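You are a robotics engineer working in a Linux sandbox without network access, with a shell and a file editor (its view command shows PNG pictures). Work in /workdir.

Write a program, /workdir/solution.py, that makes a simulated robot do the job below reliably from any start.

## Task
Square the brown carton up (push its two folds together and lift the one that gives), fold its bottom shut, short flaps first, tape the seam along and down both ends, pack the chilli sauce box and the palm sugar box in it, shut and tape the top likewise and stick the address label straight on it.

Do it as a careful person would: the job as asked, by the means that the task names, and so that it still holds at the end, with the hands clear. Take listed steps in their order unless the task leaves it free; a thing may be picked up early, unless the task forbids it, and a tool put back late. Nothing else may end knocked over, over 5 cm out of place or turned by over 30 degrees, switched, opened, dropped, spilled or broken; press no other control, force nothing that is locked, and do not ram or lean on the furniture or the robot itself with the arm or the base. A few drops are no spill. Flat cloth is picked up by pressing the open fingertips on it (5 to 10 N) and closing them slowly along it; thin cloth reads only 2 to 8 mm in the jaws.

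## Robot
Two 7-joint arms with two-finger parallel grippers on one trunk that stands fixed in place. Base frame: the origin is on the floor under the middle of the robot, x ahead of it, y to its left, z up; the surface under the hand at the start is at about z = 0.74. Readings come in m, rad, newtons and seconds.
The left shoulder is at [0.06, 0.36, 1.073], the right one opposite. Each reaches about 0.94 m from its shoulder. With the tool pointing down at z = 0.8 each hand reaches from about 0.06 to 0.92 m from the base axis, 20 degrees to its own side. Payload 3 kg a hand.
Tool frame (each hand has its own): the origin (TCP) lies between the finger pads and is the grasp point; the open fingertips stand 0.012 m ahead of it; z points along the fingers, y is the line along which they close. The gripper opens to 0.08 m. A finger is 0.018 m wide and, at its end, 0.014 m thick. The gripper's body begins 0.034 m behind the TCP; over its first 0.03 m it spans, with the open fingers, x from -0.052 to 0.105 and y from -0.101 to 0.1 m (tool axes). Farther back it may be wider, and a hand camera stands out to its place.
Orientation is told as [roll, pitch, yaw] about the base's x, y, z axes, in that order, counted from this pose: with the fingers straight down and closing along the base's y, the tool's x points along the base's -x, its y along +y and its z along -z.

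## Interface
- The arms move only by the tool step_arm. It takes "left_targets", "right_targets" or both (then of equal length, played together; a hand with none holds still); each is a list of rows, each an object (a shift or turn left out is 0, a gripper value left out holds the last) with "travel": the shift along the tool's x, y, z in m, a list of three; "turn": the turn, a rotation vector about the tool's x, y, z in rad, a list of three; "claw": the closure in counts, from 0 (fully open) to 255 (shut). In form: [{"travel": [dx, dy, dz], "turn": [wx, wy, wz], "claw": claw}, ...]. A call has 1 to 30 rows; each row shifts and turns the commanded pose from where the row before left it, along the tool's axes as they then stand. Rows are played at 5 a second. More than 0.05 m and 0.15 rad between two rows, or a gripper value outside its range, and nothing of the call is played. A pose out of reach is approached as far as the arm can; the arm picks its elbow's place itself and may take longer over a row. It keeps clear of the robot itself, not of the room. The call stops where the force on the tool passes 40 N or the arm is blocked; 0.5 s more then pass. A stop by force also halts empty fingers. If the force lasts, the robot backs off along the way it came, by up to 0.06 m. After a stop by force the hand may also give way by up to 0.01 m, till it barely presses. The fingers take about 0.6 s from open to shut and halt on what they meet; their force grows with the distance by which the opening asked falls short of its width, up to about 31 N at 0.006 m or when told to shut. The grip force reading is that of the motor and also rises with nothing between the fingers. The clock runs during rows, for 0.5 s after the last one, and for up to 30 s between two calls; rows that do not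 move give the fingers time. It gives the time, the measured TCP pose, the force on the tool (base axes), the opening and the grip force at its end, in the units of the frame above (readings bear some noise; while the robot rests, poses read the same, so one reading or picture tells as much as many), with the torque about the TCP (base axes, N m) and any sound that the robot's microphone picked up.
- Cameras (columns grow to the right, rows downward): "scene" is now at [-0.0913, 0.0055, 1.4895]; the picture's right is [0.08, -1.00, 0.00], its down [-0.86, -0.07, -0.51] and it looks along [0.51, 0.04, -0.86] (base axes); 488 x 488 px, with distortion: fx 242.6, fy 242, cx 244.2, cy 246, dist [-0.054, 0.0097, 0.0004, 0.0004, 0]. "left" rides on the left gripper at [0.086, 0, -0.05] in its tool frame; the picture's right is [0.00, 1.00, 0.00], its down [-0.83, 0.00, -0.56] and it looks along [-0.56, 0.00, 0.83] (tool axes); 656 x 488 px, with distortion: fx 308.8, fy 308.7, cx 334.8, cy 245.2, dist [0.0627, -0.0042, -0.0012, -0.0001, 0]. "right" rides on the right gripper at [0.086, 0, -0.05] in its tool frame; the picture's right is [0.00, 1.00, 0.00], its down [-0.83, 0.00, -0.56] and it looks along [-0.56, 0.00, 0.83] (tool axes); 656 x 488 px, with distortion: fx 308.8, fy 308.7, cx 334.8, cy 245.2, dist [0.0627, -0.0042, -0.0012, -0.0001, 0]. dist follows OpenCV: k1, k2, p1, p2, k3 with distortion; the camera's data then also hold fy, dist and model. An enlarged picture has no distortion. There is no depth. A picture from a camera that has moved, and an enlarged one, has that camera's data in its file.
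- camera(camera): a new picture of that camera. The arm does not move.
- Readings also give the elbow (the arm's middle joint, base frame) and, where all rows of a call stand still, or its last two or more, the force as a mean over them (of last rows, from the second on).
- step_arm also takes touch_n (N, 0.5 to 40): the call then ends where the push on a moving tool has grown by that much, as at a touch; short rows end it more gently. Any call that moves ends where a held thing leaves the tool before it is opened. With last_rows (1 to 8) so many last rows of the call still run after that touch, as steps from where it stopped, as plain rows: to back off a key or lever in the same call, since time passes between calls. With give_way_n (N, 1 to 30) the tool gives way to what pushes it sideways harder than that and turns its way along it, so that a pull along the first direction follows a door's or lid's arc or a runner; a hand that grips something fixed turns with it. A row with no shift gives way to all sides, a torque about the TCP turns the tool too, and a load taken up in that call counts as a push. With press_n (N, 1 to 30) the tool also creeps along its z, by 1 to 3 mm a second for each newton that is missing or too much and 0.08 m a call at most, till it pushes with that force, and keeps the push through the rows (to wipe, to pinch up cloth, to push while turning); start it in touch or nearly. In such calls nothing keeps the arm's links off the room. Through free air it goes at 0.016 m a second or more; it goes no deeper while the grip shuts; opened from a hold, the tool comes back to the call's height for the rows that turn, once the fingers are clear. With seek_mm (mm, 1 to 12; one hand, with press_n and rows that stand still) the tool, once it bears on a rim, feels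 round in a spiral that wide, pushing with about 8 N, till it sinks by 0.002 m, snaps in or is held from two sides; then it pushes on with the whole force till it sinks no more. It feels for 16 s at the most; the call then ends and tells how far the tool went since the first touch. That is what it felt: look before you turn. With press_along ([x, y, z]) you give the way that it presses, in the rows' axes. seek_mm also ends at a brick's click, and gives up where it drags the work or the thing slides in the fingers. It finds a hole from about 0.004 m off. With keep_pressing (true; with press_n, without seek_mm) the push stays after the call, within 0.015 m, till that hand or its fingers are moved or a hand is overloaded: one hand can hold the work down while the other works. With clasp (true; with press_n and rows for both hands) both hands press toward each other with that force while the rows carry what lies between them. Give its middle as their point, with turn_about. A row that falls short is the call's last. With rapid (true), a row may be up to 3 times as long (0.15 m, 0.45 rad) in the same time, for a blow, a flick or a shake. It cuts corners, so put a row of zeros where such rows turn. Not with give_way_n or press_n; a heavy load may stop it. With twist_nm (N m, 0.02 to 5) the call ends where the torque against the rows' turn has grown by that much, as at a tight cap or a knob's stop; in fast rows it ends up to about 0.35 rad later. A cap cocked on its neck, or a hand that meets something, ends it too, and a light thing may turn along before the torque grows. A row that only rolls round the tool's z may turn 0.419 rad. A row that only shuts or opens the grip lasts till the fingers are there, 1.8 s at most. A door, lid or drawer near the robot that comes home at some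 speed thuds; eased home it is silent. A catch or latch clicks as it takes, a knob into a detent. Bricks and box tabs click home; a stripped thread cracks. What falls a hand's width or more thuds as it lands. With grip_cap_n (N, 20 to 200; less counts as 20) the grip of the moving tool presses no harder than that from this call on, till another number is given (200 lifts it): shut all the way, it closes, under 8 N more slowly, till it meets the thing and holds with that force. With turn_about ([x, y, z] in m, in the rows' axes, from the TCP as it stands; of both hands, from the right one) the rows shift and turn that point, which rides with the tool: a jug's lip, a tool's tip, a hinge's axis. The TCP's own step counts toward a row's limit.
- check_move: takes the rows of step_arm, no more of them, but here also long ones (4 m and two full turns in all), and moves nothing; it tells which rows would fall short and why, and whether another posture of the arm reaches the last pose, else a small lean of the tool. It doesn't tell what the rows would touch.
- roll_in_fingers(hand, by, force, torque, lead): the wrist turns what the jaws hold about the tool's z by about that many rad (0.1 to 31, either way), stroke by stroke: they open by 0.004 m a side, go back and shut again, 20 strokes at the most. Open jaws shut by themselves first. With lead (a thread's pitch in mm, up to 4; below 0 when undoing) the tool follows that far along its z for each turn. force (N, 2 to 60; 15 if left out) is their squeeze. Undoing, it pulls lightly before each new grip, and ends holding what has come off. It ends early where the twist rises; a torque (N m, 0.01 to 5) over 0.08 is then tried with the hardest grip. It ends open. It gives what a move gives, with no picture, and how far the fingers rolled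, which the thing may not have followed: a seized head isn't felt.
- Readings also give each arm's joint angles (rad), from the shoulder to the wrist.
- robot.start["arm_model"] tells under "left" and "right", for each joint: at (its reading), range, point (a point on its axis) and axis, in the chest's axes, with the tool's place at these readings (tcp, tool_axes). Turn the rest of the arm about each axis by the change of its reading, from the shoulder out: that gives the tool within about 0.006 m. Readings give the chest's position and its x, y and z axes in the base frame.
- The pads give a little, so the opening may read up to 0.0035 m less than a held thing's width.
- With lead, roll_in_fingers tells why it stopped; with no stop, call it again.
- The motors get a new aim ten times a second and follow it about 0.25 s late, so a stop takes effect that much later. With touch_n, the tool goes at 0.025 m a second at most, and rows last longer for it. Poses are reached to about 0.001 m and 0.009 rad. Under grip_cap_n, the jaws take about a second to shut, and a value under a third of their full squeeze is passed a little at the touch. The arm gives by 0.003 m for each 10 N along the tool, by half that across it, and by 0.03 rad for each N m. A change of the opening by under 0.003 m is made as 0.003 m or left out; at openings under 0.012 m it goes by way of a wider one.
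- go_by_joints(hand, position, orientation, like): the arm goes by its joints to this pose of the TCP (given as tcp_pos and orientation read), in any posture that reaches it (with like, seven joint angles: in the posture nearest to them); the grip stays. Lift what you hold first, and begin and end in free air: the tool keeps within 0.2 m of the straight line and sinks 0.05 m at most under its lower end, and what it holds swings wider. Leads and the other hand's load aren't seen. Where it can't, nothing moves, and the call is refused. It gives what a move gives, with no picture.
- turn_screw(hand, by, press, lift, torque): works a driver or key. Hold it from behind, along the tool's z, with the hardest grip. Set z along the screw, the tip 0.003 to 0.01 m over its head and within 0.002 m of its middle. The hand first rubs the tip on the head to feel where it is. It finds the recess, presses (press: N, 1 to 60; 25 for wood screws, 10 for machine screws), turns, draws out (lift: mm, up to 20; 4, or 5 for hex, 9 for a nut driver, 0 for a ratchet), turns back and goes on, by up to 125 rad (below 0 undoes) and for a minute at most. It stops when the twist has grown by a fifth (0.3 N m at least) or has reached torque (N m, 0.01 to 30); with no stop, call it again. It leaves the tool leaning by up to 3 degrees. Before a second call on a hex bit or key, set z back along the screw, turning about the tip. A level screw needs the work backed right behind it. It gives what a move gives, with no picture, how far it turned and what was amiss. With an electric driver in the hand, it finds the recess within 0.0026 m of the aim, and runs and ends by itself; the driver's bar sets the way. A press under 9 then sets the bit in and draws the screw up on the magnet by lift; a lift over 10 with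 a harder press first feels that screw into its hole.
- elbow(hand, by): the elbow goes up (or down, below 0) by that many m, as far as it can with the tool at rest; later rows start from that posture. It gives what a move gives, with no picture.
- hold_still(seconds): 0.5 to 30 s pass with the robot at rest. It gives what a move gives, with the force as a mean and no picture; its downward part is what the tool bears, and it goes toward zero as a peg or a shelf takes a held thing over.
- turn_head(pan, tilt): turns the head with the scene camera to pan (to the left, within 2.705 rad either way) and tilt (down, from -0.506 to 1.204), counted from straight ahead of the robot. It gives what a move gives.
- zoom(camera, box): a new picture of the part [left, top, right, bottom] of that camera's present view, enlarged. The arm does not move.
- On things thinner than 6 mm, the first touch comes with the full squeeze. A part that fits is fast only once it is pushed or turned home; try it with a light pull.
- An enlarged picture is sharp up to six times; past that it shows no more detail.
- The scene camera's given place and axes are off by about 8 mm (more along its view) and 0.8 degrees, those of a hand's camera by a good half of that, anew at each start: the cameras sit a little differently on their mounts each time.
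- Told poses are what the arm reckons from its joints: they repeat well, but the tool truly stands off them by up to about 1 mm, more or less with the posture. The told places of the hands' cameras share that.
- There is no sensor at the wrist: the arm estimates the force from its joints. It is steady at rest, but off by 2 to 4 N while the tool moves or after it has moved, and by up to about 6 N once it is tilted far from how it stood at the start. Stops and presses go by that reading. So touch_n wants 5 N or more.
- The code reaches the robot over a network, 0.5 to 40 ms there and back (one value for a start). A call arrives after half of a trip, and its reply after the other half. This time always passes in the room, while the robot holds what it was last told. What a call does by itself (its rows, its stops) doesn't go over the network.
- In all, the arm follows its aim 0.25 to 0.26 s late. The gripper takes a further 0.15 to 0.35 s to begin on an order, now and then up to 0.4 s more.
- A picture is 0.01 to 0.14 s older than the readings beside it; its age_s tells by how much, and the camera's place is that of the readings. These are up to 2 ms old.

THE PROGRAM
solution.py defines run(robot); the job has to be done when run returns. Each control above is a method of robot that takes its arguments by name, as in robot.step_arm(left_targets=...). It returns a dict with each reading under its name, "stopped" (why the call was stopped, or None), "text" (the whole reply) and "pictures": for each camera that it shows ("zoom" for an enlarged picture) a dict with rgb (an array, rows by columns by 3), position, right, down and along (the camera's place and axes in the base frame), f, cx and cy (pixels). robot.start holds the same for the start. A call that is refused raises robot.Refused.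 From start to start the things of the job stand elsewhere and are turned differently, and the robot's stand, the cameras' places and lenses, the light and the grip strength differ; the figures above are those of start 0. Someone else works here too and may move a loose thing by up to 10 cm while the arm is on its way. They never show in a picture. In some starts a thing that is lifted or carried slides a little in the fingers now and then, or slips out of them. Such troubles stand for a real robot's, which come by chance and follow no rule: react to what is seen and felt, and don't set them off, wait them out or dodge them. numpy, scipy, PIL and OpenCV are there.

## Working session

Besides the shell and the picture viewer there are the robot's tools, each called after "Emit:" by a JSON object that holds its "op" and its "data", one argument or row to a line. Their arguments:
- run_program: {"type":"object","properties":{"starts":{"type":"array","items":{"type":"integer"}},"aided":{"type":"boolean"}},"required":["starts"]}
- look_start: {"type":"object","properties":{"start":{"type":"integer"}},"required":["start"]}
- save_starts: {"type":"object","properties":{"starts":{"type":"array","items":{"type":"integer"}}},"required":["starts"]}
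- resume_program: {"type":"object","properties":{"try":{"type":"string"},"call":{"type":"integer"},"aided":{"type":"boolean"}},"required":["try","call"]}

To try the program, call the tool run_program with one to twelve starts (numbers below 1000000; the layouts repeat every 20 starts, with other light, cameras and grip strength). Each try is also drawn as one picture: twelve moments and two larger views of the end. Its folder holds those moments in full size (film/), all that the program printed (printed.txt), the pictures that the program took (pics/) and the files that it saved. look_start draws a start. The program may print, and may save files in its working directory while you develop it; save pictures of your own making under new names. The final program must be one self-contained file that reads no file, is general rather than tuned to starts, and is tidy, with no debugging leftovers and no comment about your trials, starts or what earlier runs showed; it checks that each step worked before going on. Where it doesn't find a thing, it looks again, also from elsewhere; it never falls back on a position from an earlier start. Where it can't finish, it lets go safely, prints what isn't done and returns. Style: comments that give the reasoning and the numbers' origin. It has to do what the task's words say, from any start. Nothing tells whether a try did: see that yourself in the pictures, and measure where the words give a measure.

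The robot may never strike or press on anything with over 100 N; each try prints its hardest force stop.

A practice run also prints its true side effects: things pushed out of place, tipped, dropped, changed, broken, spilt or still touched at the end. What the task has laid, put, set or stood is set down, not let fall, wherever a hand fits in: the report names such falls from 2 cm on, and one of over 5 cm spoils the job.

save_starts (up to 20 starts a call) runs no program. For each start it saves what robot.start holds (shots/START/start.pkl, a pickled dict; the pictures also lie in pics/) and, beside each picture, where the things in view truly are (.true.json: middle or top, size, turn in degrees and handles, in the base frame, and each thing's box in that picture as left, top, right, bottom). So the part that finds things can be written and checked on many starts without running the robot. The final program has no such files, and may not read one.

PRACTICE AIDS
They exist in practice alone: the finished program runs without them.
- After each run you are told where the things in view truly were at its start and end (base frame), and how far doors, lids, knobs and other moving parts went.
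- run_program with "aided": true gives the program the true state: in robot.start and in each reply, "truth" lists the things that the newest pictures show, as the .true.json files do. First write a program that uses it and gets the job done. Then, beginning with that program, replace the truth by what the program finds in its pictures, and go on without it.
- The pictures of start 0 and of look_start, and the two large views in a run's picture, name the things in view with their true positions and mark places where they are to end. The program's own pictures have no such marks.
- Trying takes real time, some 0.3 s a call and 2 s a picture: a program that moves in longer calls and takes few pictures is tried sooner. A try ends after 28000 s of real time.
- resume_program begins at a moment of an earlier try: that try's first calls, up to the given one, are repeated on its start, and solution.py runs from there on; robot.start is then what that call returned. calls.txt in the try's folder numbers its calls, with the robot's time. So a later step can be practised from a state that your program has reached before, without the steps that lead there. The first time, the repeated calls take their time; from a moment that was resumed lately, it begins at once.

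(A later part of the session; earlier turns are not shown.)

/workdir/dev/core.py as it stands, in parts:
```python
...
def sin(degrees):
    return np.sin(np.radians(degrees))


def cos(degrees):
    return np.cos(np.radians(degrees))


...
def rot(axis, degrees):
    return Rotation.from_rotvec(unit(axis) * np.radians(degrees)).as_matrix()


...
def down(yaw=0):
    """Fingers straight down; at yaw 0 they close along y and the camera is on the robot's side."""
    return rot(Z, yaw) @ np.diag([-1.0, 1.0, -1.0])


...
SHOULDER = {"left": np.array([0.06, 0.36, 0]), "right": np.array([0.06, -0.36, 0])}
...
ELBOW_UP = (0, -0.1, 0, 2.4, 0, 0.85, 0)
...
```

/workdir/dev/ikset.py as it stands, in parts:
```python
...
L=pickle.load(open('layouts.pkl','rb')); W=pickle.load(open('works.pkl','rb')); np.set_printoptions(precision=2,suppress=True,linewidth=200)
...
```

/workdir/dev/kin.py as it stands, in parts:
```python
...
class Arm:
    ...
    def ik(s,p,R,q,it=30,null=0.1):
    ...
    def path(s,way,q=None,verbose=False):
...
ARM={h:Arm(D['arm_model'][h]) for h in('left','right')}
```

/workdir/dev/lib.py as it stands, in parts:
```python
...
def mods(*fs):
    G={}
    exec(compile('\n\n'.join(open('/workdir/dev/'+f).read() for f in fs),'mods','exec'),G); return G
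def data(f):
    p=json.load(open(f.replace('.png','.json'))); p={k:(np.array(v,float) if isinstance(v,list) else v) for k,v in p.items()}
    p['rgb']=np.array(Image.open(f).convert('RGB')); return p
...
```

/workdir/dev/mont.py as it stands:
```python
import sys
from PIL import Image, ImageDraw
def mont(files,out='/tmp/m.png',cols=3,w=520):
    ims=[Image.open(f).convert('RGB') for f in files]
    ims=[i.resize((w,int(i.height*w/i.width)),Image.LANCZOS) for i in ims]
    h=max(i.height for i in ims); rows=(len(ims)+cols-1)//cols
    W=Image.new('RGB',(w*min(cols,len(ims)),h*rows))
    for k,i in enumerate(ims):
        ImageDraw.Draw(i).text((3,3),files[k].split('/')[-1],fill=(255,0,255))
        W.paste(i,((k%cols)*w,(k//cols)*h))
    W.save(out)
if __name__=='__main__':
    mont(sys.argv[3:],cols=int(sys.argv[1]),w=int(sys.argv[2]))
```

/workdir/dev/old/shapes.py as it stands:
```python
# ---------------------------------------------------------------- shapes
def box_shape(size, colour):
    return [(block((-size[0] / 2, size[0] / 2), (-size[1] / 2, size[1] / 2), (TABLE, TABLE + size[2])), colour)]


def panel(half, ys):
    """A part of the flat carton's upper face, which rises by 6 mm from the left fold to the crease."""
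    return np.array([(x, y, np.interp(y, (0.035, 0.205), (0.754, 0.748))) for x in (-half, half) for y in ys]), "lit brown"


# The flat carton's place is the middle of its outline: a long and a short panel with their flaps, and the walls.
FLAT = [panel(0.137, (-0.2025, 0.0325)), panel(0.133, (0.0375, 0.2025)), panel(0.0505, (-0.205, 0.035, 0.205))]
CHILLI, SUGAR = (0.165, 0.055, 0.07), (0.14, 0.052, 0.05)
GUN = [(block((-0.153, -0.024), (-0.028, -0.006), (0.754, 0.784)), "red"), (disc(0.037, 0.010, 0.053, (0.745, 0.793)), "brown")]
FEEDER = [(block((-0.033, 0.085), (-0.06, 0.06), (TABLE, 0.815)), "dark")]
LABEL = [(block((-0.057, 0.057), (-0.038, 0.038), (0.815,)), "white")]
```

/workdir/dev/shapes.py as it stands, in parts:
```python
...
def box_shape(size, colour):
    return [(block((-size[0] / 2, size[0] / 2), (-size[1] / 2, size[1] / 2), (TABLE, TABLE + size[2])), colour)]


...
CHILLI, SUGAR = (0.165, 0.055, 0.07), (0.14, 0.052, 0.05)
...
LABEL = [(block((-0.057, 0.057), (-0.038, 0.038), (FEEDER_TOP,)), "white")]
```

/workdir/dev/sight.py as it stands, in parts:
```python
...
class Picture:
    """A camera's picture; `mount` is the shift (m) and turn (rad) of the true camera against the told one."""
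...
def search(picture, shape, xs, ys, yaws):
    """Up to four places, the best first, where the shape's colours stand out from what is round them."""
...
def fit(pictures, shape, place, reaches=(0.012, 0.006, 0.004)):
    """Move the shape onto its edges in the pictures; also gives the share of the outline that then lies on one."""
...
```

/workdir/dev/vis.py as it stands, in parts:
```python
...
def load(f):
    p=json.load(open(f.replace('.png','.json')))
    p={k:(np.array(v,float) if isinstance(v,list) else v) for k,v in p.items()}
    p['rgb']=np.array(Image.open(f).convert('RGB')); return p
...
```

View /tmp/m.png

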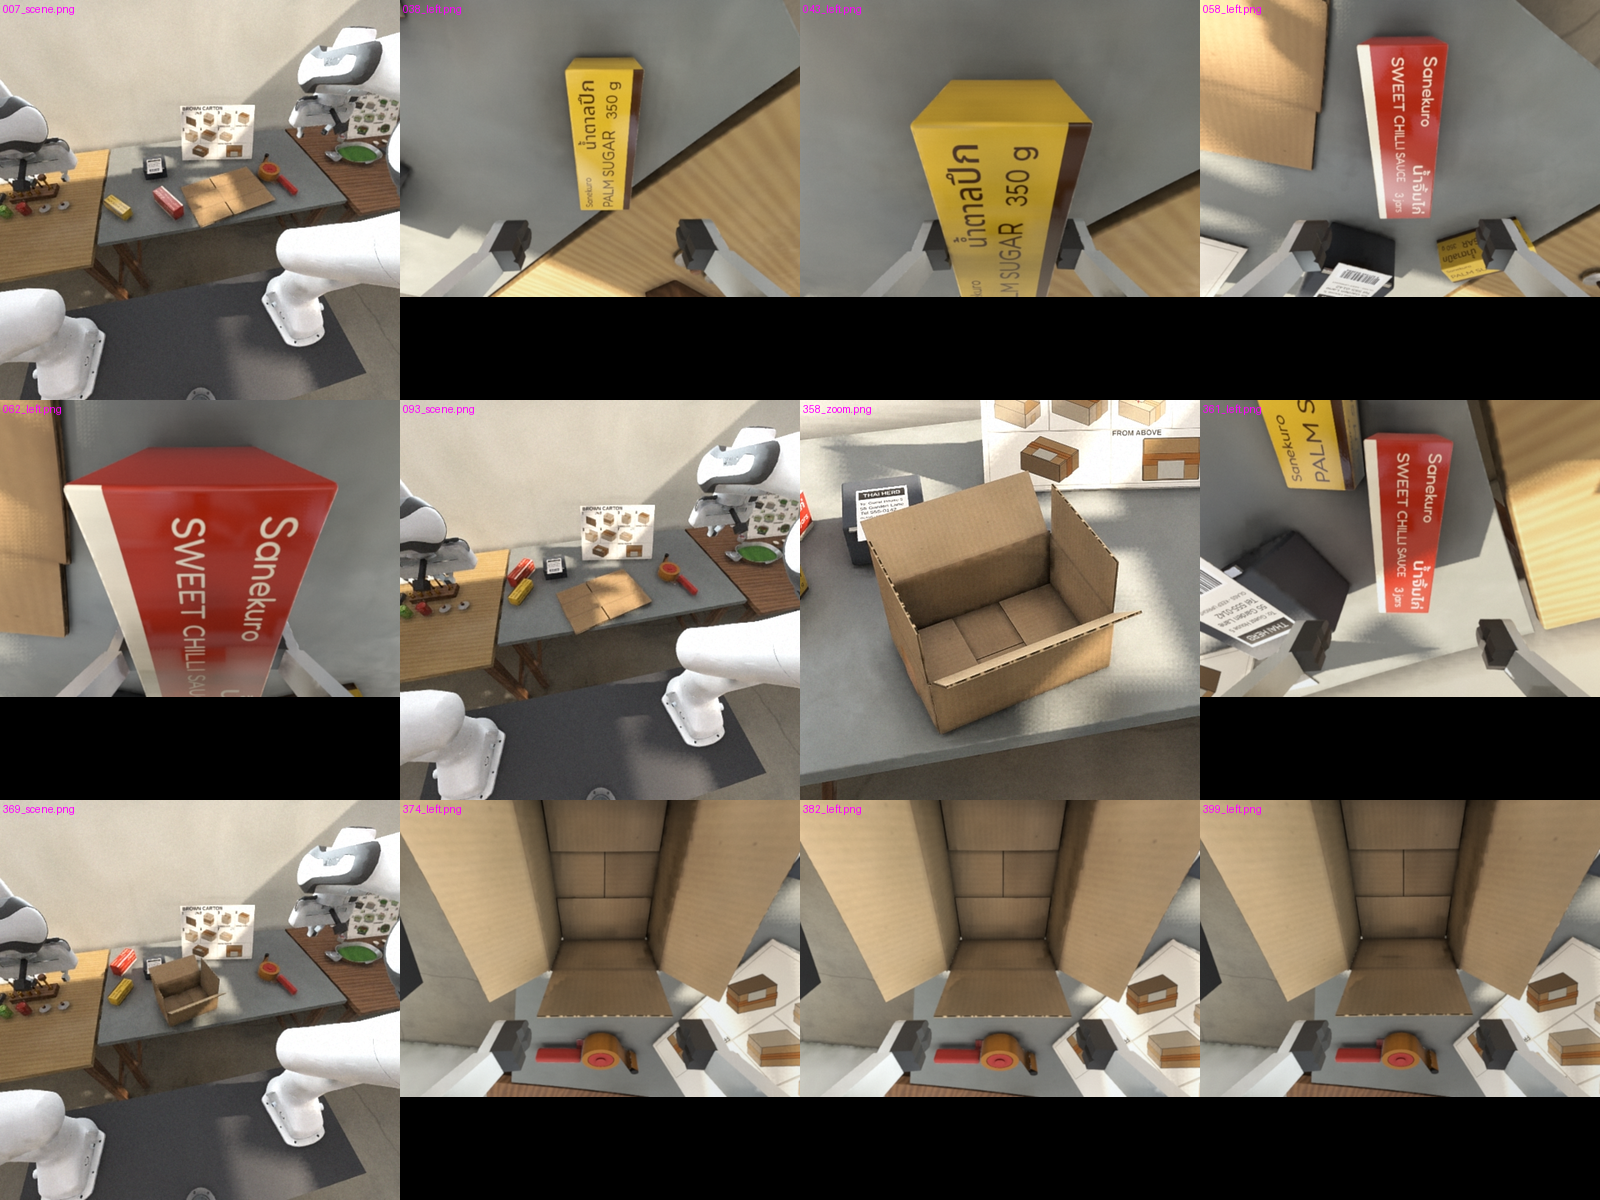

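```bash
cd /workdir/runs/129_start1015; sed -n '358,378p' calls.txt | cut -c1-220; cat > /tmp/a.py <<'E'
import sys; sys.path.insert(0,'/workdir/dev')
from lib import *
G=mods('core.py','sight.py','shapes.py','plan.py'); globals().update({k:v for k,v in G.items() if k[0]!='_'})
d='/workdir/runs/129_start1015/pics/'
for f in ('093_scene','369_scene','361_left'):
    pic=Picture(data(d+f+'.png'),np.zeros(6))
    for n,sh,y in (('chilli',box_shape(CHILLI,'red'),range(-90,90,5)),('sugar',box_shape(SUGAR,'yellow'),range(-90,90,5)),('label',LABEL,range(-60,61,5))):
        g=search(pic,sh,(0.4,1.0),(-0.1,0.4),y)
        if g:
            P,s=fit([pic],sh,g[0]); print(f,n,P.origin.round(3),round(P.yaw),round(s,2))
print(json.load(open(d+'361_left.json'))['position'])
E
python3 /tmp/a.py; rm -f /tmp/m.png; cd pics; python3 /workdir/dev/mont.py 4 400 070_zoom.png 072_zoom.png 073_zoom.png 090_zoom.png 091_zoom.png 359_zoom.png 368_zoom.png 370_zoom.png
```

```text
093_scene chilli [0.85  0.244 0.   ] -31 0.38
093_scene sugar [0.707 0.244 0.   ] -31 0.64
093_scene label [0.819 0.06  0.   ] 2 0.54
369_scene chilli [0.95  0.239 0.   ] -31 0.47
369_scene sugar [0.707 0.244 0.   ] -30 0.8
369_scene label [0.986 0.279 0.   ] -48 0.19
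361_left chilli [0.824 0.23  0.   ] -30 0.97
361_left sugar [0.931 0.352 0.   ] 0 0.3
361_left label [0.816 0.062 0.   ] -51 0.3
[0.7404, 0.2745, 0.9439]
```

View /tmp/m.png

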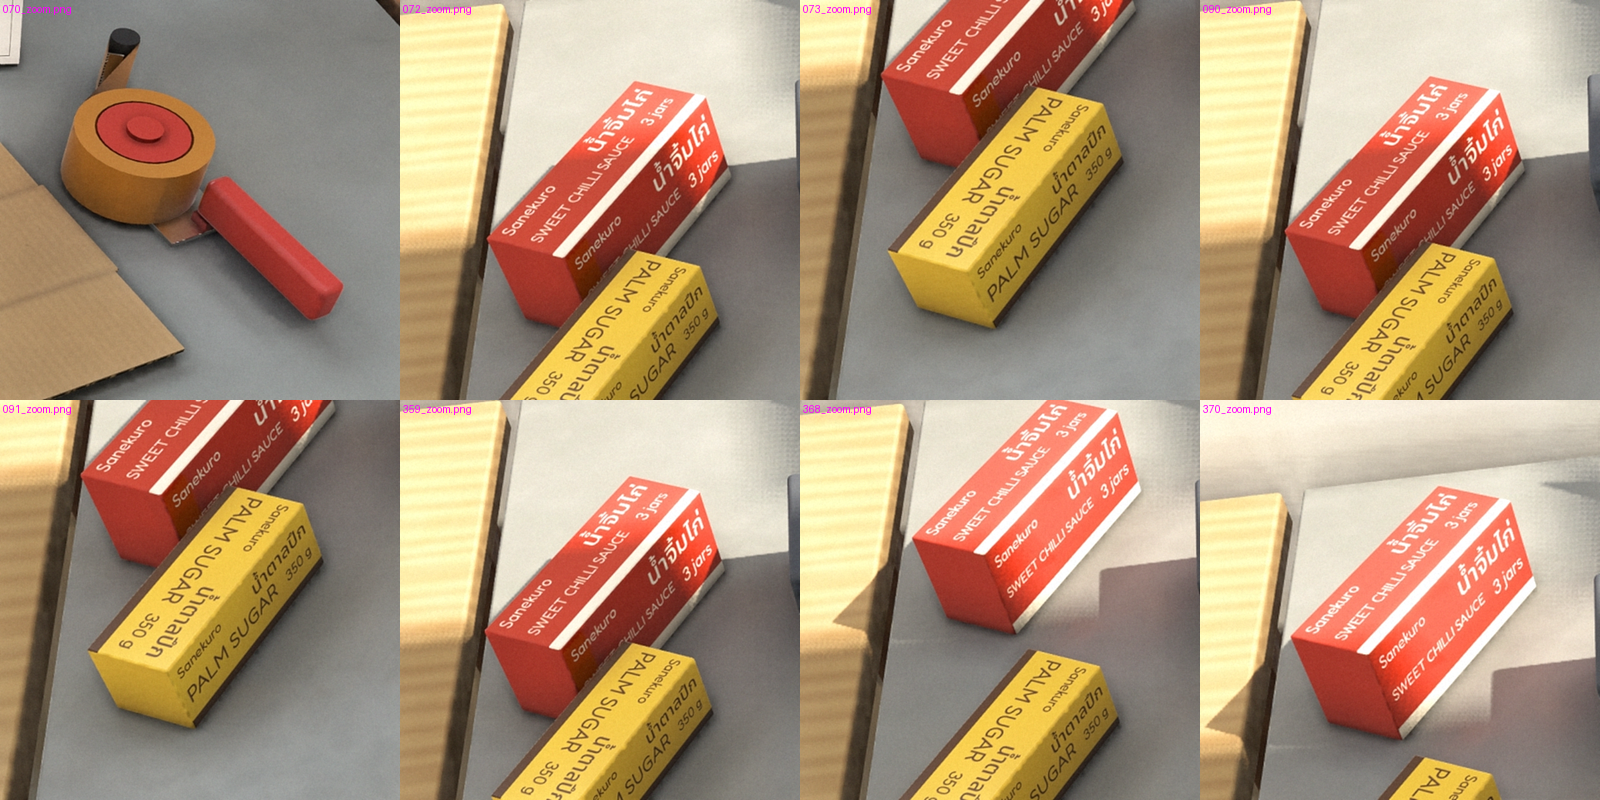

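```bash
cd /workdir/runs/129_start1015; wc -l calls.txt; head -3 calls.txt | cut -c1-200; awk '$1>=357 && $1<=378' calls.txt | cut -c1-200
```

```text
357 calls.txt
1 1.6 s step_arm
2 3.0 s go_by_joints
3 4.4 s step_arm
357 636.0 s step_arm
```

```bash
cd /workdir/runs/129_start1015; tail -48 calls.txt | tr '\n' ';'; cat printed.txt; python3 - <<'E'
import json
for f in ('359_zoom','361_left','368_zoom','374_left'):
    d=json.load(open('pics/'+f+'.json')); print(f,{k:d[k] for k in d if k in('t','time','age_s')}, list(d)[:14])
E
```

```text
310 564.8 s go_by_joints;311 567.0 s step_arm;312 570.7 s go_by_joints;313 570.7 s zoom;314 570.8 s zoom;315 574.0 s step_arm;316 574.0 s camera;317 575.0 s step_arm;318 576.8 s step_arm;319 577.5 s step_arm;320 581.1 s step_arm;321 582.8 s go_by_joints;322 582.9 s zoom;323 583.0 s camera;324 583.2 s zoom;325 586.5 s step_arm;326 587.4 s step_arm;327 591.1 s step_arm;328 591.2 s camera;329 593.9 s step_arm;330 596.6 s go_by_joints;331 596.6 s zoom;332 596.7 s zoom;333 600.0 s step_arm;334 600.7 s step_arm;335 604.8 s step_arm;336 604.8 s camera;337 607.5 s step_arm;338 609.4 s go_by_joints;339 609.4 s zoom;340 609.5 s zoom;341 612.8 s step_arm;342 613.5 s step_arm;343 617.0 s step_arm;344 617.0 s camera;345 619.1 s step_arm;346 621.0 s go_by_joints;347 621.0 s zoom;348 621.1 s zoom;349 624.4 s step_arm;350 625.1 s step_arm;351 630.0 s step_arm;352 630.0 s camera;353 632.0 s step_arm;354 633.9 s go_by_joints;355 633.9 s zoom;356 634.7 s step_arm;357 636.0 s step_arm;Stopped, since the chilli sauce box is not in the carton.  Not done: pack the chilli sauce box; pack the palm sugar box; fold its top shut; tape its top; stick the label on.
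359_zoom {'age_s': 0.025} ['position', 'right', 'down', 'along', 'f', 'cx', 'cy', 'age_s']
361_left {'age_s': 0.038} ['position', 'right', 'down', 'along', 'f', 'cx', 'cy', 'fy', 'dist', 'model', 'age_s']
368_zoom {'age_s': 0.028} ['position', 'right', 'down', 'along', 'f', 'cx', 'cy', 'age_s']
374_left {'age_s': 0.024} ['position', 'right', 'down', 'along', 'f', 'cx', 'cy', 'fy', 'dist', 'model', 'age_s']
```

```bash
cd /workdir/dev && cat gun.py; cat wrap.py | head -90; cat xdrop.py; cat ikset.py
```

```text
# ---------------------------------------------------------------- tape gun
# The gun's own axes: u from the handle to the roller, v across (it tapes toward -v), w up as it lies.
HANDLE_WIDTH = 0.022
HANDLE_FRONT = np.array([-0.0225, -0.017, 0.015])  # the upper edge of its end at the roll
ROLLER = np.array([0.1415, -0.0495, 0.0])
GUN_TOE = np.array([0.1535, -0.0495, -0.029])
GUN_POSTURE = (1.0, 0.6, -1.65, 2.4, 1.5, 1.0, 1.25)  # elbow inward: the wrist then has the range for the gun's half turn


class Grip:
    """How the right hand holds the gun, which has slid `slide` out of the fingers since it was taken."""
    # The fingers slant from -w toward u, the camera on the w side.  Beyond about 45 degrees the handle would meet the palm.
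    AXES = rot(Y, -43) @ down(180)

    def __init__(self, slide=0.0):
        self.slide, self.tcp = slide, np.array([-0.095 - slide, -0.017, 0.005])

    def hand(self, point, where, axes):
        """The hand's pose that has the gun's `point` at `where`, with the gun's axes as given."""
        return where + axes @ (self.tcp - point), axes @ self.AXES


def see_grip(arms, eyes):
    """How far the gun has slid, from where the red handle ends in the hand's picture."""
    if arms.width("right") < HANDLE_WIDTH / 2:
        raise Slipped("the gun slipped")
    picture, (p, R) = eyes.look("right"), arms.pose("right")
    slides = np.arange(-0.02, 0.03, 0.0005)
    line = p + (HANDLE_FRONT + slides[:, None] * X - Grip().tcp) @ Grip.AXES @ R.T
    redness = picture.profiles("plain red", picture.project(line)[None])[0]
    slide = slides[np.argmin(redness > redness[0] / 2)]
    # Where that end is not in its line, the fingers are near the other one.
    return Grip(slide if slide > -0.008 else 0.05)


def raising_way(gun, heading, grip):
    """From the gun lying at `gun` to upright, its toe on the table for as long as it would droop."""
    toe = gun(*GUN_TOE[:2], TABLE + 0.0005)
    pivot = within("right", toe, 0.645)  # should it slip and topple, it then stays within reach
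    way = []
    for pitch, swing, slide, lift in (
            (0, 0, 0, 0), (10, 0, 0.3, 0), (18, 0.03, 0.7, 0), (26, 0.08, 1, 0), (33, 0.15, 1, 0), (40, 0.23, 1, 0), (48, 0.31, 1, 0), (55, 0.4, 1, 0),
            (62, 0.48, 1, 0), (69, 0.56, 1, 0.001), (76, 0.68, 1, 0.008), (83, 0.82, 1, 0.02), (90, 1, 1, 0.04)):
        axes = rot(Z, gun.yaw + swing * (heading + 180 - gun.yaw)) @ rot(Y, pitch)
        way.append(grip.hand(GUN_TOE, toe + slide * (pivot - toe) + lift * Z, axes))
    return way


def grip_gun(arms, eyes, gun):
    def hand(place):
        return Grip().hand(np.zeros(3), place(0, 0, GUN_MID), place.axes)

    def look(place):
        arms.swing("right", raised(hand(place), 0.25), GUN_POSTURE)
        arms.go("right", raised(hand(place), 0.14, claw(0.06)))
        return eyes.look("right")

    for _ in range(3):
        pose = hand(eyes.approach("right", gun, look))
        arms.go("right", raised(pose, 0.035))
        if not arms.go("right", pose, step=0.005, touch_n=12) and abs(arms.grip("right", SHUT) - HANDLE_WIDTH) < 0.003:
            return
        arms.grip("right", OPEN)
        arms.withdraw("right")
        eyes.find(gun, ["right"])
    raise Trouble("the gun's handle does not come between the fingers")


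def put_gun(arms, home, heading, grip):
    way = raising_way(home, heading, grip)
    with suppress(Blocked):  # the wrist may come to its end a little early; the gun then sinks the rest of the way
        arms.go("right", way[:0:-1], step=0.03)
        arms.go("right", way[0], step=0.005, touch_n=15)


WRIST_RANGE = (-100, 175)  # the headings that the right hand reaches as it points down


def reaching(p, yaw):
    """The right hand pointing down at p; beyond 0.75 m it leans, which keeps its wrist in reach and off the back wall."""
    out = at_height(p, 0) - SHOULDER["right"]
    return p, rot(np.cross(out, Z), np.clip(400 * (np.linalg.norm(out) - 0.75), 0, 20)) @ down(yaw)


def pull_gun(arms, place, home):
    """Draw the lying gun toward home, with the shut fingertips pressed on its roll.  Leaning 40 degrees, they reach 0.9 m."""
    out = unit(place.origin - SHOULDER["right"])
    # The camera is on the upper side, as far as the wrist turns, since it would else meet the gun first.
    R = rot(np.cross(out, Z), 40) @ down(np.degrees(np.arctan2(out[1], out[0])) + 155)
    over = place(0.037, 0, 0.875) - TIP * R[:, 2]
    arms.go("right", [(arms.aim["right"][0], down(80), SHUT), (at_height(within("right", over, 0.75), 0.98), R), (over, R)])
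    arms.shift("right", -0.09 * Z, step=0.004, touch_n=12)
    arms.go("right", [arms.aim["right"]] * 5 + [arms.shifted("right", 0.1 * unit(home.origin - place.origin))],
            step=0.005, press_n=12, press_along=(-Z @ R).tolist())
    arms.aim["right"] = arms.pose("right")  # the press has moved it
    arms.shift("right", 0.06 * Z, step=0.02)


def move_gun(arms, place, goal, spot, width):
    """Take the gun from above at `spot` and carry it just over the table; tells whether the wrist allowed all of the turn."""
    heading = wrap(place.yaw - 80) + 80
    yaw = heading if heading < WRIST_RANGE[1] else heading - 180
    pose = reaching(place(spot), yaw)
    arms.go("right", [(arms.aim["right"][0], down(yaw), claw(width + 0.03)),
                      (at_height(within("right", pose[0], 0.8), 0.93), pose[1]), raised(pose, 0.045)])
    if arms.go("right", pose, step=0.005, touch_n=12) or abs(arms.grip("right", SHUT) - width) > 0.007:
        raise Slipped("the gun does not come between the fingers")
    turn = max(goal.yaw - heading, WRIST_RANGE[0] - yaw)
    before = goal.origin - 0.05 * X * (abs(turn) > 30)  # so that it swings clear of the leaflet
    way = [(place.origin, 0), *((before, turn * share) for share in np.linspace(0, 1, 5)), (goal.origin, turn)]
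    way = [reaching(Place(*p[:2], heading + turned)(spot), yaw + turned) for p, turned in way]
    arms.go("right", [raised(pose, 0.012) for pose in way], step=0.03)
    arms.go("right", way[-1], step=0.004)
    return yaw == heading


def tilt_gun(arms, place, edge, angles, lift=0.0):
    """Tilt the held gun about its edge at y = `edge` of `place`, rising by `lift` on the way, and let it go."""
    (p, R), pivot, axis = arms.aim["right"], place(0, edge, TABLE), place.axes @ X
    arms.go("right", [(pivot + tilt @ (p - pivot) + lift * angle / angles[-1] * Z, tilt @ R)
                      for angle in angles for tilt in [rot(axis, angle)]], step=0.01)
    arms.grip("right", OPEN)
    if lift:  # the handle now lies on the lower finger and would follow it: the hand tilts back and sinks till the handle is down
        p, R = arms.aim["right"]
        arms.go("right", [(at_height(p - out * place.axes @ Y, z), rot(axis, -back) @ R)
                          for back, out, z in ((25, 0, 0.815), (45, 0.015, 0.8))], step=0.005)
    arms.shift("right", -0.06 * arms.aim["right"][1][:, 2], step=0.008)


def right_gun(arms, eyes, gun, home):
    """Do the next thing that it takes to get the fallen gun home and face up."""
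    place = eyes.approach("right", gun, lambda place: eyes.look_down("right", place.origin, 0, 1.03))
    if (gun.shape is GUN or gun.shape is GUN_OVER) and np.linalg.norm(place(-0.055, 0, 0) - SHOULDER["right"]) > 0.8:
        pull_gun(arms, place, home)
    elif gun.shape is GUN:
        move_gun(arms, place, home, (-0.055, -0.017, GUN_MID + 0.005), HANDLE_WIDTH)
    elif gun.shape is GUN_OVER:
        # Tilted over the roll's rim, it comes to stand on the roll; the lift keeps the level hand's body off the table.
        # That takes it 0.1 m toward the robot, so it starts from the middle of the table's depth.
        goal = Place(eyes.front + 0.29, home.origin[1], -45)
        if move_gun(arms, place, goal, (-0.06, 0.017, GUN_MID), HANDLE_WIDTH):
            tilt_gun(arms, goal, -0.063, np.arange(10, 81, 10), 0.022)
    else:
        # Held by its roll's top and tilted well past its balance, it sinks onto its plate.  The tilt takes reach,
        # so it is made near the shoulder, and with the wrist going toward the robot.
        side = -1 if gun.shape is GUN_ON_ROLLER else 1
        goal = Place(*within("right", home(0, 0.075 * side, 0), 0.64)[:2], -15 * side)
        if move_gun(arms, place, goal, (0.03, -0.002 * side, 0.833), 0.053):
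            tilt_gun(arms, goal, -0.027 * side, side * np.arange(10, 51, 10))


def lay_strip(arms, carton, rim, grip, until):
    """Roll the tape up the right end wall, over the edge and along the seam to y = `until`."""
    def roll(*points, step):
        """Each point: the roller's axis along the seam and over the top, and the handle's lean ahead of upright."""
        arms.go("right", carton.way([
            grip.hand(ROLLER, np.array([0, y, rim + 2 * BOARD + z]),
                      np.column_stack([(0, -sin(lean), -cos(lean)), (0, -cos(lean), sin(lean)), -X]))
            for y, z, lean in points]), step=step)

    # The roller (radius 12 mm) comes up to the wall in small steps, till the tape is heard to take: the carton is too
    # light for a harder push.  At -62 degrees the roller is what touches first.
    wall = -(HALF_LONG + BOARD + 0.012)
    landing = -0.112  # the tape pulls the roller back by up to 8 mm, and it would catch on the flaps' edge
    try:
        roll((wall - 0.03, -0.04, -30), (wall - 0.015, -0.04, -62), step=0.03)
        for y in np.arange(wall - 0.006, wall + 0.012, 0.0015):
            roll((y, -0.04, -62), step=0.0015)
            if arms.heard("rip"):
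                break
        roll((y + 0.001, -0.039, -62), (y + 0.001, 0, -62), step=0.004)
        roll((y, 0.014, -55), (y + 0.008, 0.02, -25), (landing, 0.018, 5), step=0.015)
        for z in (0.009, 0.007, 0.005):
            roll((landing, 0.018, 5), (landing, z, 5), step=0.003)
            roll((-0.06, z, 5), step=0.01)
            if arms.heard("rip"):
                break
            roll((-0.06, 0.018, 5), step=0.01)
        else:
            until = -0.06
        if until > -0.06:  # the tape now holds the flaps, so the left hand can make way
            with suppress(Short):
                arms.go("left", [arms.shifted("left", carton.axes @ (0, 0.02, 0.05)), (REST["left"][0], arms.aim["left"][1])])
            roll((until, z, 5), step=0.012)
        roll((until, 0.03, 0), (-0.2, 0.04, -10), step=0.025)
    except Blocked:
        arms.shift("right", carton.axes @ (0, -0.02, 0.03), step=0.01)
        roll((-0.2, 0.04, -10), step=0.025)


def tape_lies(arms, eyes, carton, rim, until):
    """Whether the tape, a deeper orange than the board, runs from down the right end along the seam to `until`."""
    arms.go("right", carton.way([(np.array([0, -0.21, rim + 0.12]), leaning(-Y, 11), OPEN)]))
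    picture = eyes.look("right")
    arms.withdraw("right")
    line = [(-HALF_LONG - BOARD, rim - z) for z in (0.028, 0.02, 0.012)] + [(y, rim + BOARD) for y in np.arange(-0.11, until, 0.01)]
    # The tape is 48 mm wide.  Sun and shade change the colour too, so it is compared just across the tape's edges.
    across = np.array([[(x, y, z) for x in (-0.033, -0.015, 0.015, 0.033)] for y, z in line])
    depth = picture.read(picture.chroma.sum(2), picture.project(carton.points(across)))
    return np.abs(depth[:, (1, 2)] - depth[:, (0, 3)]).max(1).min() > 0.08
# ---- development wrapper
import sys, pickle, time, traceback
Place.__repr__=lambda s:'(%.4f, %.4f, %.1f deg)'%(*s.origin[:2],s.yaw)
LOG=open('trace.txt','w'); TRUTH={}; SNAP=set()
def where():
    return [(f.name,f.lineno) for f in traceback.extract_stack() if f.name not in ('g','where','bend','move','go','shift','grip','rest','swing','order','<lambda>','look','close_up','w') and f.filename==where.__code__.co_filename][2:]
class Spy:
    def __init__(s,r): s.r=r; s.start=r.start; s.Refused=r.Refused; s.n=0; s.last=''; s.T={}; s.t=0
    def __getattr__(s,k):
        f=getattr(s.r,k)
        def g(**kw):
            try: o=f(**kw)
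            except s.Refused as e: print('REFUSED after',s.n,k,where()[-1:],e); raise
            s.n+=1; W=where(); tag='/'.join(w[0] for w in W[-2:-1])+' %s:%d'%(W[-1] if W else ('',0)); s.t=o.get('t',s.t)
            if o.get('pictures') and o.get('truth'): s.T={t['name']:t for t in o['truth']}; TRUTH[s.n]=(tag,s.T)
            l=[x for x in o.get('text','').splitlines() if 'stops so far' in x]; h=[x for x in o.get('text','').splitlines() if x.startswith('heard')]
            if 'left_tcp_pos' in o and not o.get('pictures'):
                print(s.n,'%.0f'%s.t,k[:4],tag,*['%s%s F%s w%.4f q%s'%(c[0],np.round(o[c+'_tcp_pos'],3),np.round(o[c+'_contact_force']),o[c+'_width'],np.round(o[c+'_joint angles'],1)) for c in HANDS if c+'_targets' in kw or kw.get('hand')==c],o.get('stopped') or '',*h,file=LOG,flush=True)
            else: print(s.n,k,tag,kw.get('camera'),file=LOG,flush=True)
            if (o.get('stopped') and not ('touch_n' in kw and 'as much as was asked' in o['stopped'])) or (l and l[0]!=s.last and ': 0' not in l[0]): print('SPY',s.n,tag,o.get('stopped'),l)
            if any('thud' in x for x in h): print('SPY',s.n,tag,h)
            if l: s.last=l[0]
            if W and W[-1][0] in SNAP and k=='step_arm': s.n+=1; s.r.zoom(camera='scene',box=[130,130,330,330])
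            return o
        return g
def true_place(T,name):
    if name=='carton':
        t=T.get('brown carton'); P=lambda n:T.get('brown carton %s wall'%n,{}).get('centre')
        if not t: return
        yaw=wrap(t['yaw']+90-15,180)+15
        if t['centre'][2]<0.75: c=t['centre']
        elif P('back'): c=(np.array(P('back'))+t['centre'])/2
        elif P('left') and P('right'): c=(np.array(P('left'))+P('right'))/2
        else: return
        return Place(*c[:2],yaw)
    t=T.get({'flat carton':'brown carton','tape gun':'red tape gun'}.get(name,name))
    if t:
        P=Place(*t['centre'][:2],t['yaw']+(90 if name in('flat carton','address label') else 0))
        return P.moved(0,-0.085) if name=='flat carton' else P
def err(spy,name,P):
    Q=true_place(spy.T,name)
    return '%s %s'%(name.split()[-1 if 'box' not in name else 0],P)+(' err %.1f %.1f %.1f'%(*Q.local(P.origin)[:2]*1000,wrap(P.yaw-Q.yaw,180)) if Q else '')
_fit=fit; SH=[0]
def fit(*a,**k):
    r=_fit(*a,**k); SH[0]=r[0].share=r[1]; return r
def hook(cls,name,say):
    f=getattr(cls,name) if cls else globals()[name]
    def w(*a,**k):
        r=f(*a,**k); say(r,*a,**k); return r
    setattr(cls,name,w) if cls else globals().__setitem__(name,w)
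def run(robot):
    np.set_printoptions(suppress=True,linewidth=250); spy=Spy(robot); t0=time.time()
    def note(*a): print('#',*a,file=LOG,flush=True)
    hook(Eyes,'find',lambda r,e,t,*a,**k:note('find',err(spy,t.name,r),'%.2f'%SH[0]))
    hook(Eyes,'approach',lambda r,e,h,t,l:note('approach',err(spy,t.name,r),'%.2f'%SH[0]))
    _loc=Eyes.locate
    def loc(e,s,p,st,**k):
        try: return _loc(e,s,p,st,**k)
        except Trouble:
            Q=true_place(spy.T,'carton'); print('LOCATE FAILED',spy.n,st,'%.2f'%SH[0],Q)
            if not Q: raise
            return Sleeve(Q,p.skew,p.lying)
    Eyes.locate=loc
    hook(Eyes,'locate',lambda r,e,s,p,st,**k:note('locate',st,err(spy,'carton',r),'skew %.1f'%r.skew,'%.2f'%getattr(r,'share',0)))
    hook(Eyes,'calibrate',lambda r,e,t:note('calibrate',err(spy,t.name,t.place),'edges %.3f %.3f'%(e.front,e.left)))
    hook(None,'see_grip',lambda r,*a:note('grip %.4f 43'%r.slide))
    hook(None,'choose_work_place',lambda r,*a:note('work',r))
    hook(None,'label_slant',lambda r,*a:print('label slant',r))
    hook(None,'tape_lies',lambda r,*a:r or print('TAPE NOT SEEN',spy.n))
    hook(None,'packed',lambda r,*a:r or print('NOT PACKED',spy.n))
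    job=Job(spy); steps=job.steps()
    try:
        first=resume(job,spy) if 'resume' in globals() else 0
        if 'extra' in globals(): extra(job,spy)
        for i,(name,step) in list(enumerate(steps+[('end',None)]))[first:]:
            pickle.dump(dict(mounts=job.eyes and job.eyes.mounts,edges=job.eyes and (job.eyes.front,job.eyes.left),**{k:p and (*p.origin[:2],p.yaw) for k,p in dict(work=job.work,carton=job.carton,gun=job.gun.place,flat=job.flat.place).items()}),open('state%d.pkl'%i,'wb'))
            note('STEP',i,name,'call',spy.n)
            if i>=min(LAST,len(steps)): break
            step()
        print('done t=%.0f calls %d real %.0f'%(spy.t,spy.n,time.time()-t0))
    except Trouble as e:
        print('TROUBLE call',spy.n,e,[(f.name,f.lineno) for f in traceback.extract_tb(e.__traceback__)][1:])
        spy.zoom(camera='scene',box=[100,100,400,400]); job.let_go()
    finally: pickle.dump(TRUTH,open('truth.pkl','wb'))
LAST=99
LAST=0
GUN_ON_ROLL,GUN_LEVEL=GUN_SHAPES[2:4]
def true_gun(T):
    t=T.get('red tape gun')
    if not t: return None,None
    h=np.array(t['handles'][0]); tilt=t.get('tilt',0)
    sh=GUN if tilt<45 else GUN_OVER if tilt>135 else GUN_LEVEL if t['centre'][2]>0.797 else GUN_ON_ROLL if h[2]>0.764 else GUN_ON_ROLLER
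    d=np.array(t['centre'])-h; yaw=t['yaw']+(180 if d[0]*cos(t['yaw'])+d[1]*sin(t['yaw'])<0 else 0)
    return sh,Place(*t['centre'][:2],wrap(yaw))
NAMES={id(globals()[n]):n for n in('GUN','GUN_OVER','GUN_ON_ROLL','GUN_ON_ROLLER','GUN_LEVEL')}
def extra(job,spy):
    a=job.arms; job.prepare(); e=job.eyes; g=job.gun
    pickle.dump(dict(mounts=e.mounts,edges=(e.front,e.left)),open('state1.pkl','wb'))
    _find=Eyes.find; seq=[]
    def find(s,t,hands=HANDS):
        s.look('scene'); sh,P=true_gun(spy.T)
        if sh is None:
            r=_find(s,t,hands); seq.append('?%s%s'%(NAMES[id(t.shape)][4:],r)); return r
        print('# gunpic',spy.n,NAMES[id(sh)],*P.origin[:2],P.yaw,spy.T['red tape gun'],file=LOG,flush=True)
        if USE_TRUTH:
            t.shape=sh; t.place,share=fit([s.close_up(sh,P)],sh,P); seq.append('%s(%.2f,%.2f,%.0f)%.2f'%(NAMES[id(sh)][4:],*P.origin[:2],P.yaw,share)); return t.place
        r=_find(s,t,hands); seq.append('%s(%.2f,%.2f,%.0f)'%(NAMES[id(sh)][4:],*P.origin[:2],P.yaw)+('' if t.shape is sh and r.near(P,0.02,8) else 'WRONG %s %s'%(NAMES[id(t.shape)],r))); return r
    Eyes.find=find
    rng=np.random.default_rng(int(abs(job.gun_home.origin[0])*1e6))
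    for k in range(N):
        stage=[9,10,12,8,13,7,11,6,10,5][k%10]; seq.clear()
        try:
            with suppress(Slipped):
                grip_gun(a,e,g); way=raising_way(g.place,15,Grip()); a.go('right',way[1:stage+1],step=0.03)
                if stage==13: a.shift('right',np.array([rng.uniform(-.05,0),rng.uniform(0,.1),0.05]))
            job.tidy_gun()
        finally: print(stage,*seq)
USE_TRUTH=False; N=10
from lib import *
from kin import ARM
G=mods('core.py','sight.py','shapes.py','plan.py','eyes.py','carton.py','flaps.py','gun.py'); globals().update({k:v for k,v in G.items() if not k.startswith('__')})
L=pickle.load(open('layouts.pkl','rb')); W=pickle.load(open('works.pkl','rb')); np.set_printoptions(precision=2,suppress=True,linewidth=200)
def way2(gun,carton,grip,px,py):
    toe=gun(*GUN_TOE[:2],TABLE+.0005); a=carton.local(toe); way=[]
    for pitch, swing, back, lift in (
            (0, 0, 0, 0), (10, 0, 0.3, 0), (18, 0.03, 0.7, 0), (26, 0.08, 1, 0), (33, 0.15, 1, 0), (40, 0.23, 1, 0), (48, 0.31, 1, 0), (55, 0.4, 1, 0),
            (62, 0.48, 1, 0), (69, 0.56, 1, 0.001), (76, 0.68, 1, 0.008), (83, 0.82, 1, 0.02), (90, 1, 1, 0.04)):
        axes = rot(Z, gun.yaw + swing * (carton.yaw + 180 - gun.yaw)) @ rot(Y, pitch); s=np.clip((pitch-18)/50,0,1)
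        way.append(grip.hand(GUN_TOE, carton(a[0]+back*(px-a[0]),a[1]+s*(py-a[1]),a[2]+lift), axes))
    return way
def roll(carton,rim,pts): return carton.way([Grip().hand(ROLLER, np.array([0, y, rim + 2 * BOARD + z]),np.column_stack([(0, -sin(lean), -cos(lean)), (0, -cos(lean), sin(lean)), -X])) for y,z,lean in pts])
A=ARM['right']
if __name__=='__main__':
  for i in (0,1,2,6,7,10,12,14,17,19):
    gun=Place(*L[i]['gun']); c=Place(*W[i][1]); print(i,gun,c)
    for name,way in [('old',raising_way(gun,c.yaw,Grip()))]+[(p,way2(gun,c,Grip(),*p)) for p in((0.03,-.25),(0.08,-0.28))]:
        q,e=A.ik(*raised(way[0],.25),np.array(GUN_POSTURE),it=60,null=0)
        w,m,out=A.path([raised(way[0],.1)]+way+roll(c,RIM_UPRIGHT,[(-.166,-.04,-30),(-.14,-.04,-62)]),q)
        print('   ',name,'err %.3f'%w,m,'elbow y max %.2f'%max(A.fk(o[1])[2][3][1] for o in out),'zmin %.2f'%min(A.fk(o[1])[2][3][2] for o in out))
```

```bash
cd /workdir/dev && cat kin.py | head -45; cat > /tmp/a.py <<'E'
import sys; sys.path.insert(0,'/workdir/dev')
from ikset import *
A=ARM['left']
for z in (0.80,0.82,0.9,0.99):
  o=[]
  for lean in (0,10,20,25,30,35):
    q=np.array(ELBOW_UP,float); best=0
    for d in np.arange(0.6,1.0,0.005):
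        out=np.array([cos(-10),sin(-10),0]); R=rot(np.cross(out,Z),lean)@down(-10)
        q,e=A.ik(SHOULDER['left']+d*out+z*Z,R,q,it=60,null=0)
        if e>0.001: break
        best=d
    o.append('%d:%.3f'%(lean,best))
  print(z,*o)
for k in ('chilli','sugar'):
    print(k,np.round([np.linalg.norm(np.array(L[i][k][:2])-SHOULDER['left'][:2]) for i in range(20)],2))
E
python3 /tmp/a.py
```

```text
import numpy as np, pickle, sys
sys.path.insert(0,'/workdir/dev')
from base import *
class Arm:
    def __init__(s,m,chest=np.array([0,0,1.073])):
        s.q0=np.array(m['at']); s.lim=np.array(m['range']); s.pt=np.array(m['point'])+chest
        s.ax=np.array([unit(a) for a in m['axis']]); s.tcp=np.array(m['tcp'])+chest; s.R=np.array(m['tool_axes']).T
        u,_,v=np.linalg.svd(s.R); s.R=u@v
    def fk(s,q):
        R=np.eye(3);t=np.zeros(3);P=[];A=[]
        Rs=Rot.from_rotvec(s.ax*(q-s.q0)[:,None]).as_matrix()
        for i in range(7):
            P.append(R@s.pt[i]+t);A.append(R@s.ax[i])
            t=t+R@(s.pt[i]-Rs[i]@s.pt[i]);R=R@Rs[i]
        return R@s.tcp+t,R@s.R,np.array(P),np.array(A)
    def ik(s,p,R,q,it=30,null=0.1):
        q=q.copy(); mid=s.lim.mean(1); half=(s.lim[:,1]-s.lim[:,0])/2
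        for k in range(it):
            p0,Ra,P,A=s.fk(q)
            e=np.r_[p-p0,0.3*Rot.from_matrix(R@Ra.T).as_rotvec()]
            J=np.r_[np.cross(A,p0-P).T,0.3*A.T]
            Ji=J.T@np.linalg.inv(J@J.T+1e-4*np.eye(6))
            u=(q-mid)/half
            g=-null*u**5/half*(k<it-6)*3
            dq=Ji@e+(np.eye(7)-Ji@J)@g
            q=np.clip(q+dq*min(1,0.3/max(1e-9,np.abs(dq).max())),s.lim[:,0],s.lim[:,1])
            if k>8 and np.linalg.norm(e)<1e-4 and np.abs(dq).max()<2e-3: break
        p0,Ra,P,A=s.fk(q)
        return q,np.linalg.norm(p-p0)+0.3*Rot.from_matrix(R@Ra.T).magnitude()
    def margin(s,q): return np.minimum(q-s.lim[:,0],s.lim[:,1]-q)
    def path(s,way,q=None,verbose=False):
        q=s.q0.copy() if q is None else q; p0,Ra,_,_=s.fk(q); worst=0; mm=np.ones(7)*9; out=[]
        for p,R in [w[:2] for w in way]:
            rv=Rot.from_matrix(Ra.T@R).as_rotvec(); n=int(max(np.linalg.norm(p-p0)/0.06,np.linalg.norm(rv)/0.25))+1; w=0
            for j in range(1,n+1):
                q,e=s.ik(p0+(p-p0)*j/n,Ra@Rot.from_rotvec(rv*j/n).as_matrix(),q); w=max(w,e); mm=np.minimum(mm,s.margin(q))
            p0,Ra=p,R; out.append((w,q.copy())); worst=max(worst,w)
            if verbose: print('  p',np.round(p,3),'err %.3f'%w,'q',np.round(q,2),'elbow',np.round(s.fk(q)[2][3],2))
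        return worst,mm,out
D=pickle.load(open('/workdir/shots/4/start.pkl','rb'))
ARM={h:Arm(D['arm_model'][h]) for h in('left','right')}
0.8 0:0.805 10:0.835 20:0.865 25:0.875 30:0.885 35:0.890
0.82 0:0.805 10:0.835 20:0.865 25:0.880 30:0.890 35:0.895
0.9 0:0.805 10:0.840 20:0.870 25:0.885 30:0.895 35:0.905
0.99 0:0.795 10:0.835 20:0.865 25:0.880 30:0.895 35:0.910
chilli [0.44 0.47 0.58 0.56 0.55 0.55 0.75 0.46 0.49 0.5  0.63 0.6  0.54 0.56 0.56 0.61 0.51 0.49 0.48 0.53]
sugar [0.41 0.47 0.47 0.5  0.46 0.54 0.54 0.44 0.46 0.42 0.6  0.52 0.48 0.52 0.45 0.53 0.52 0.61 0.52 0.46]
```

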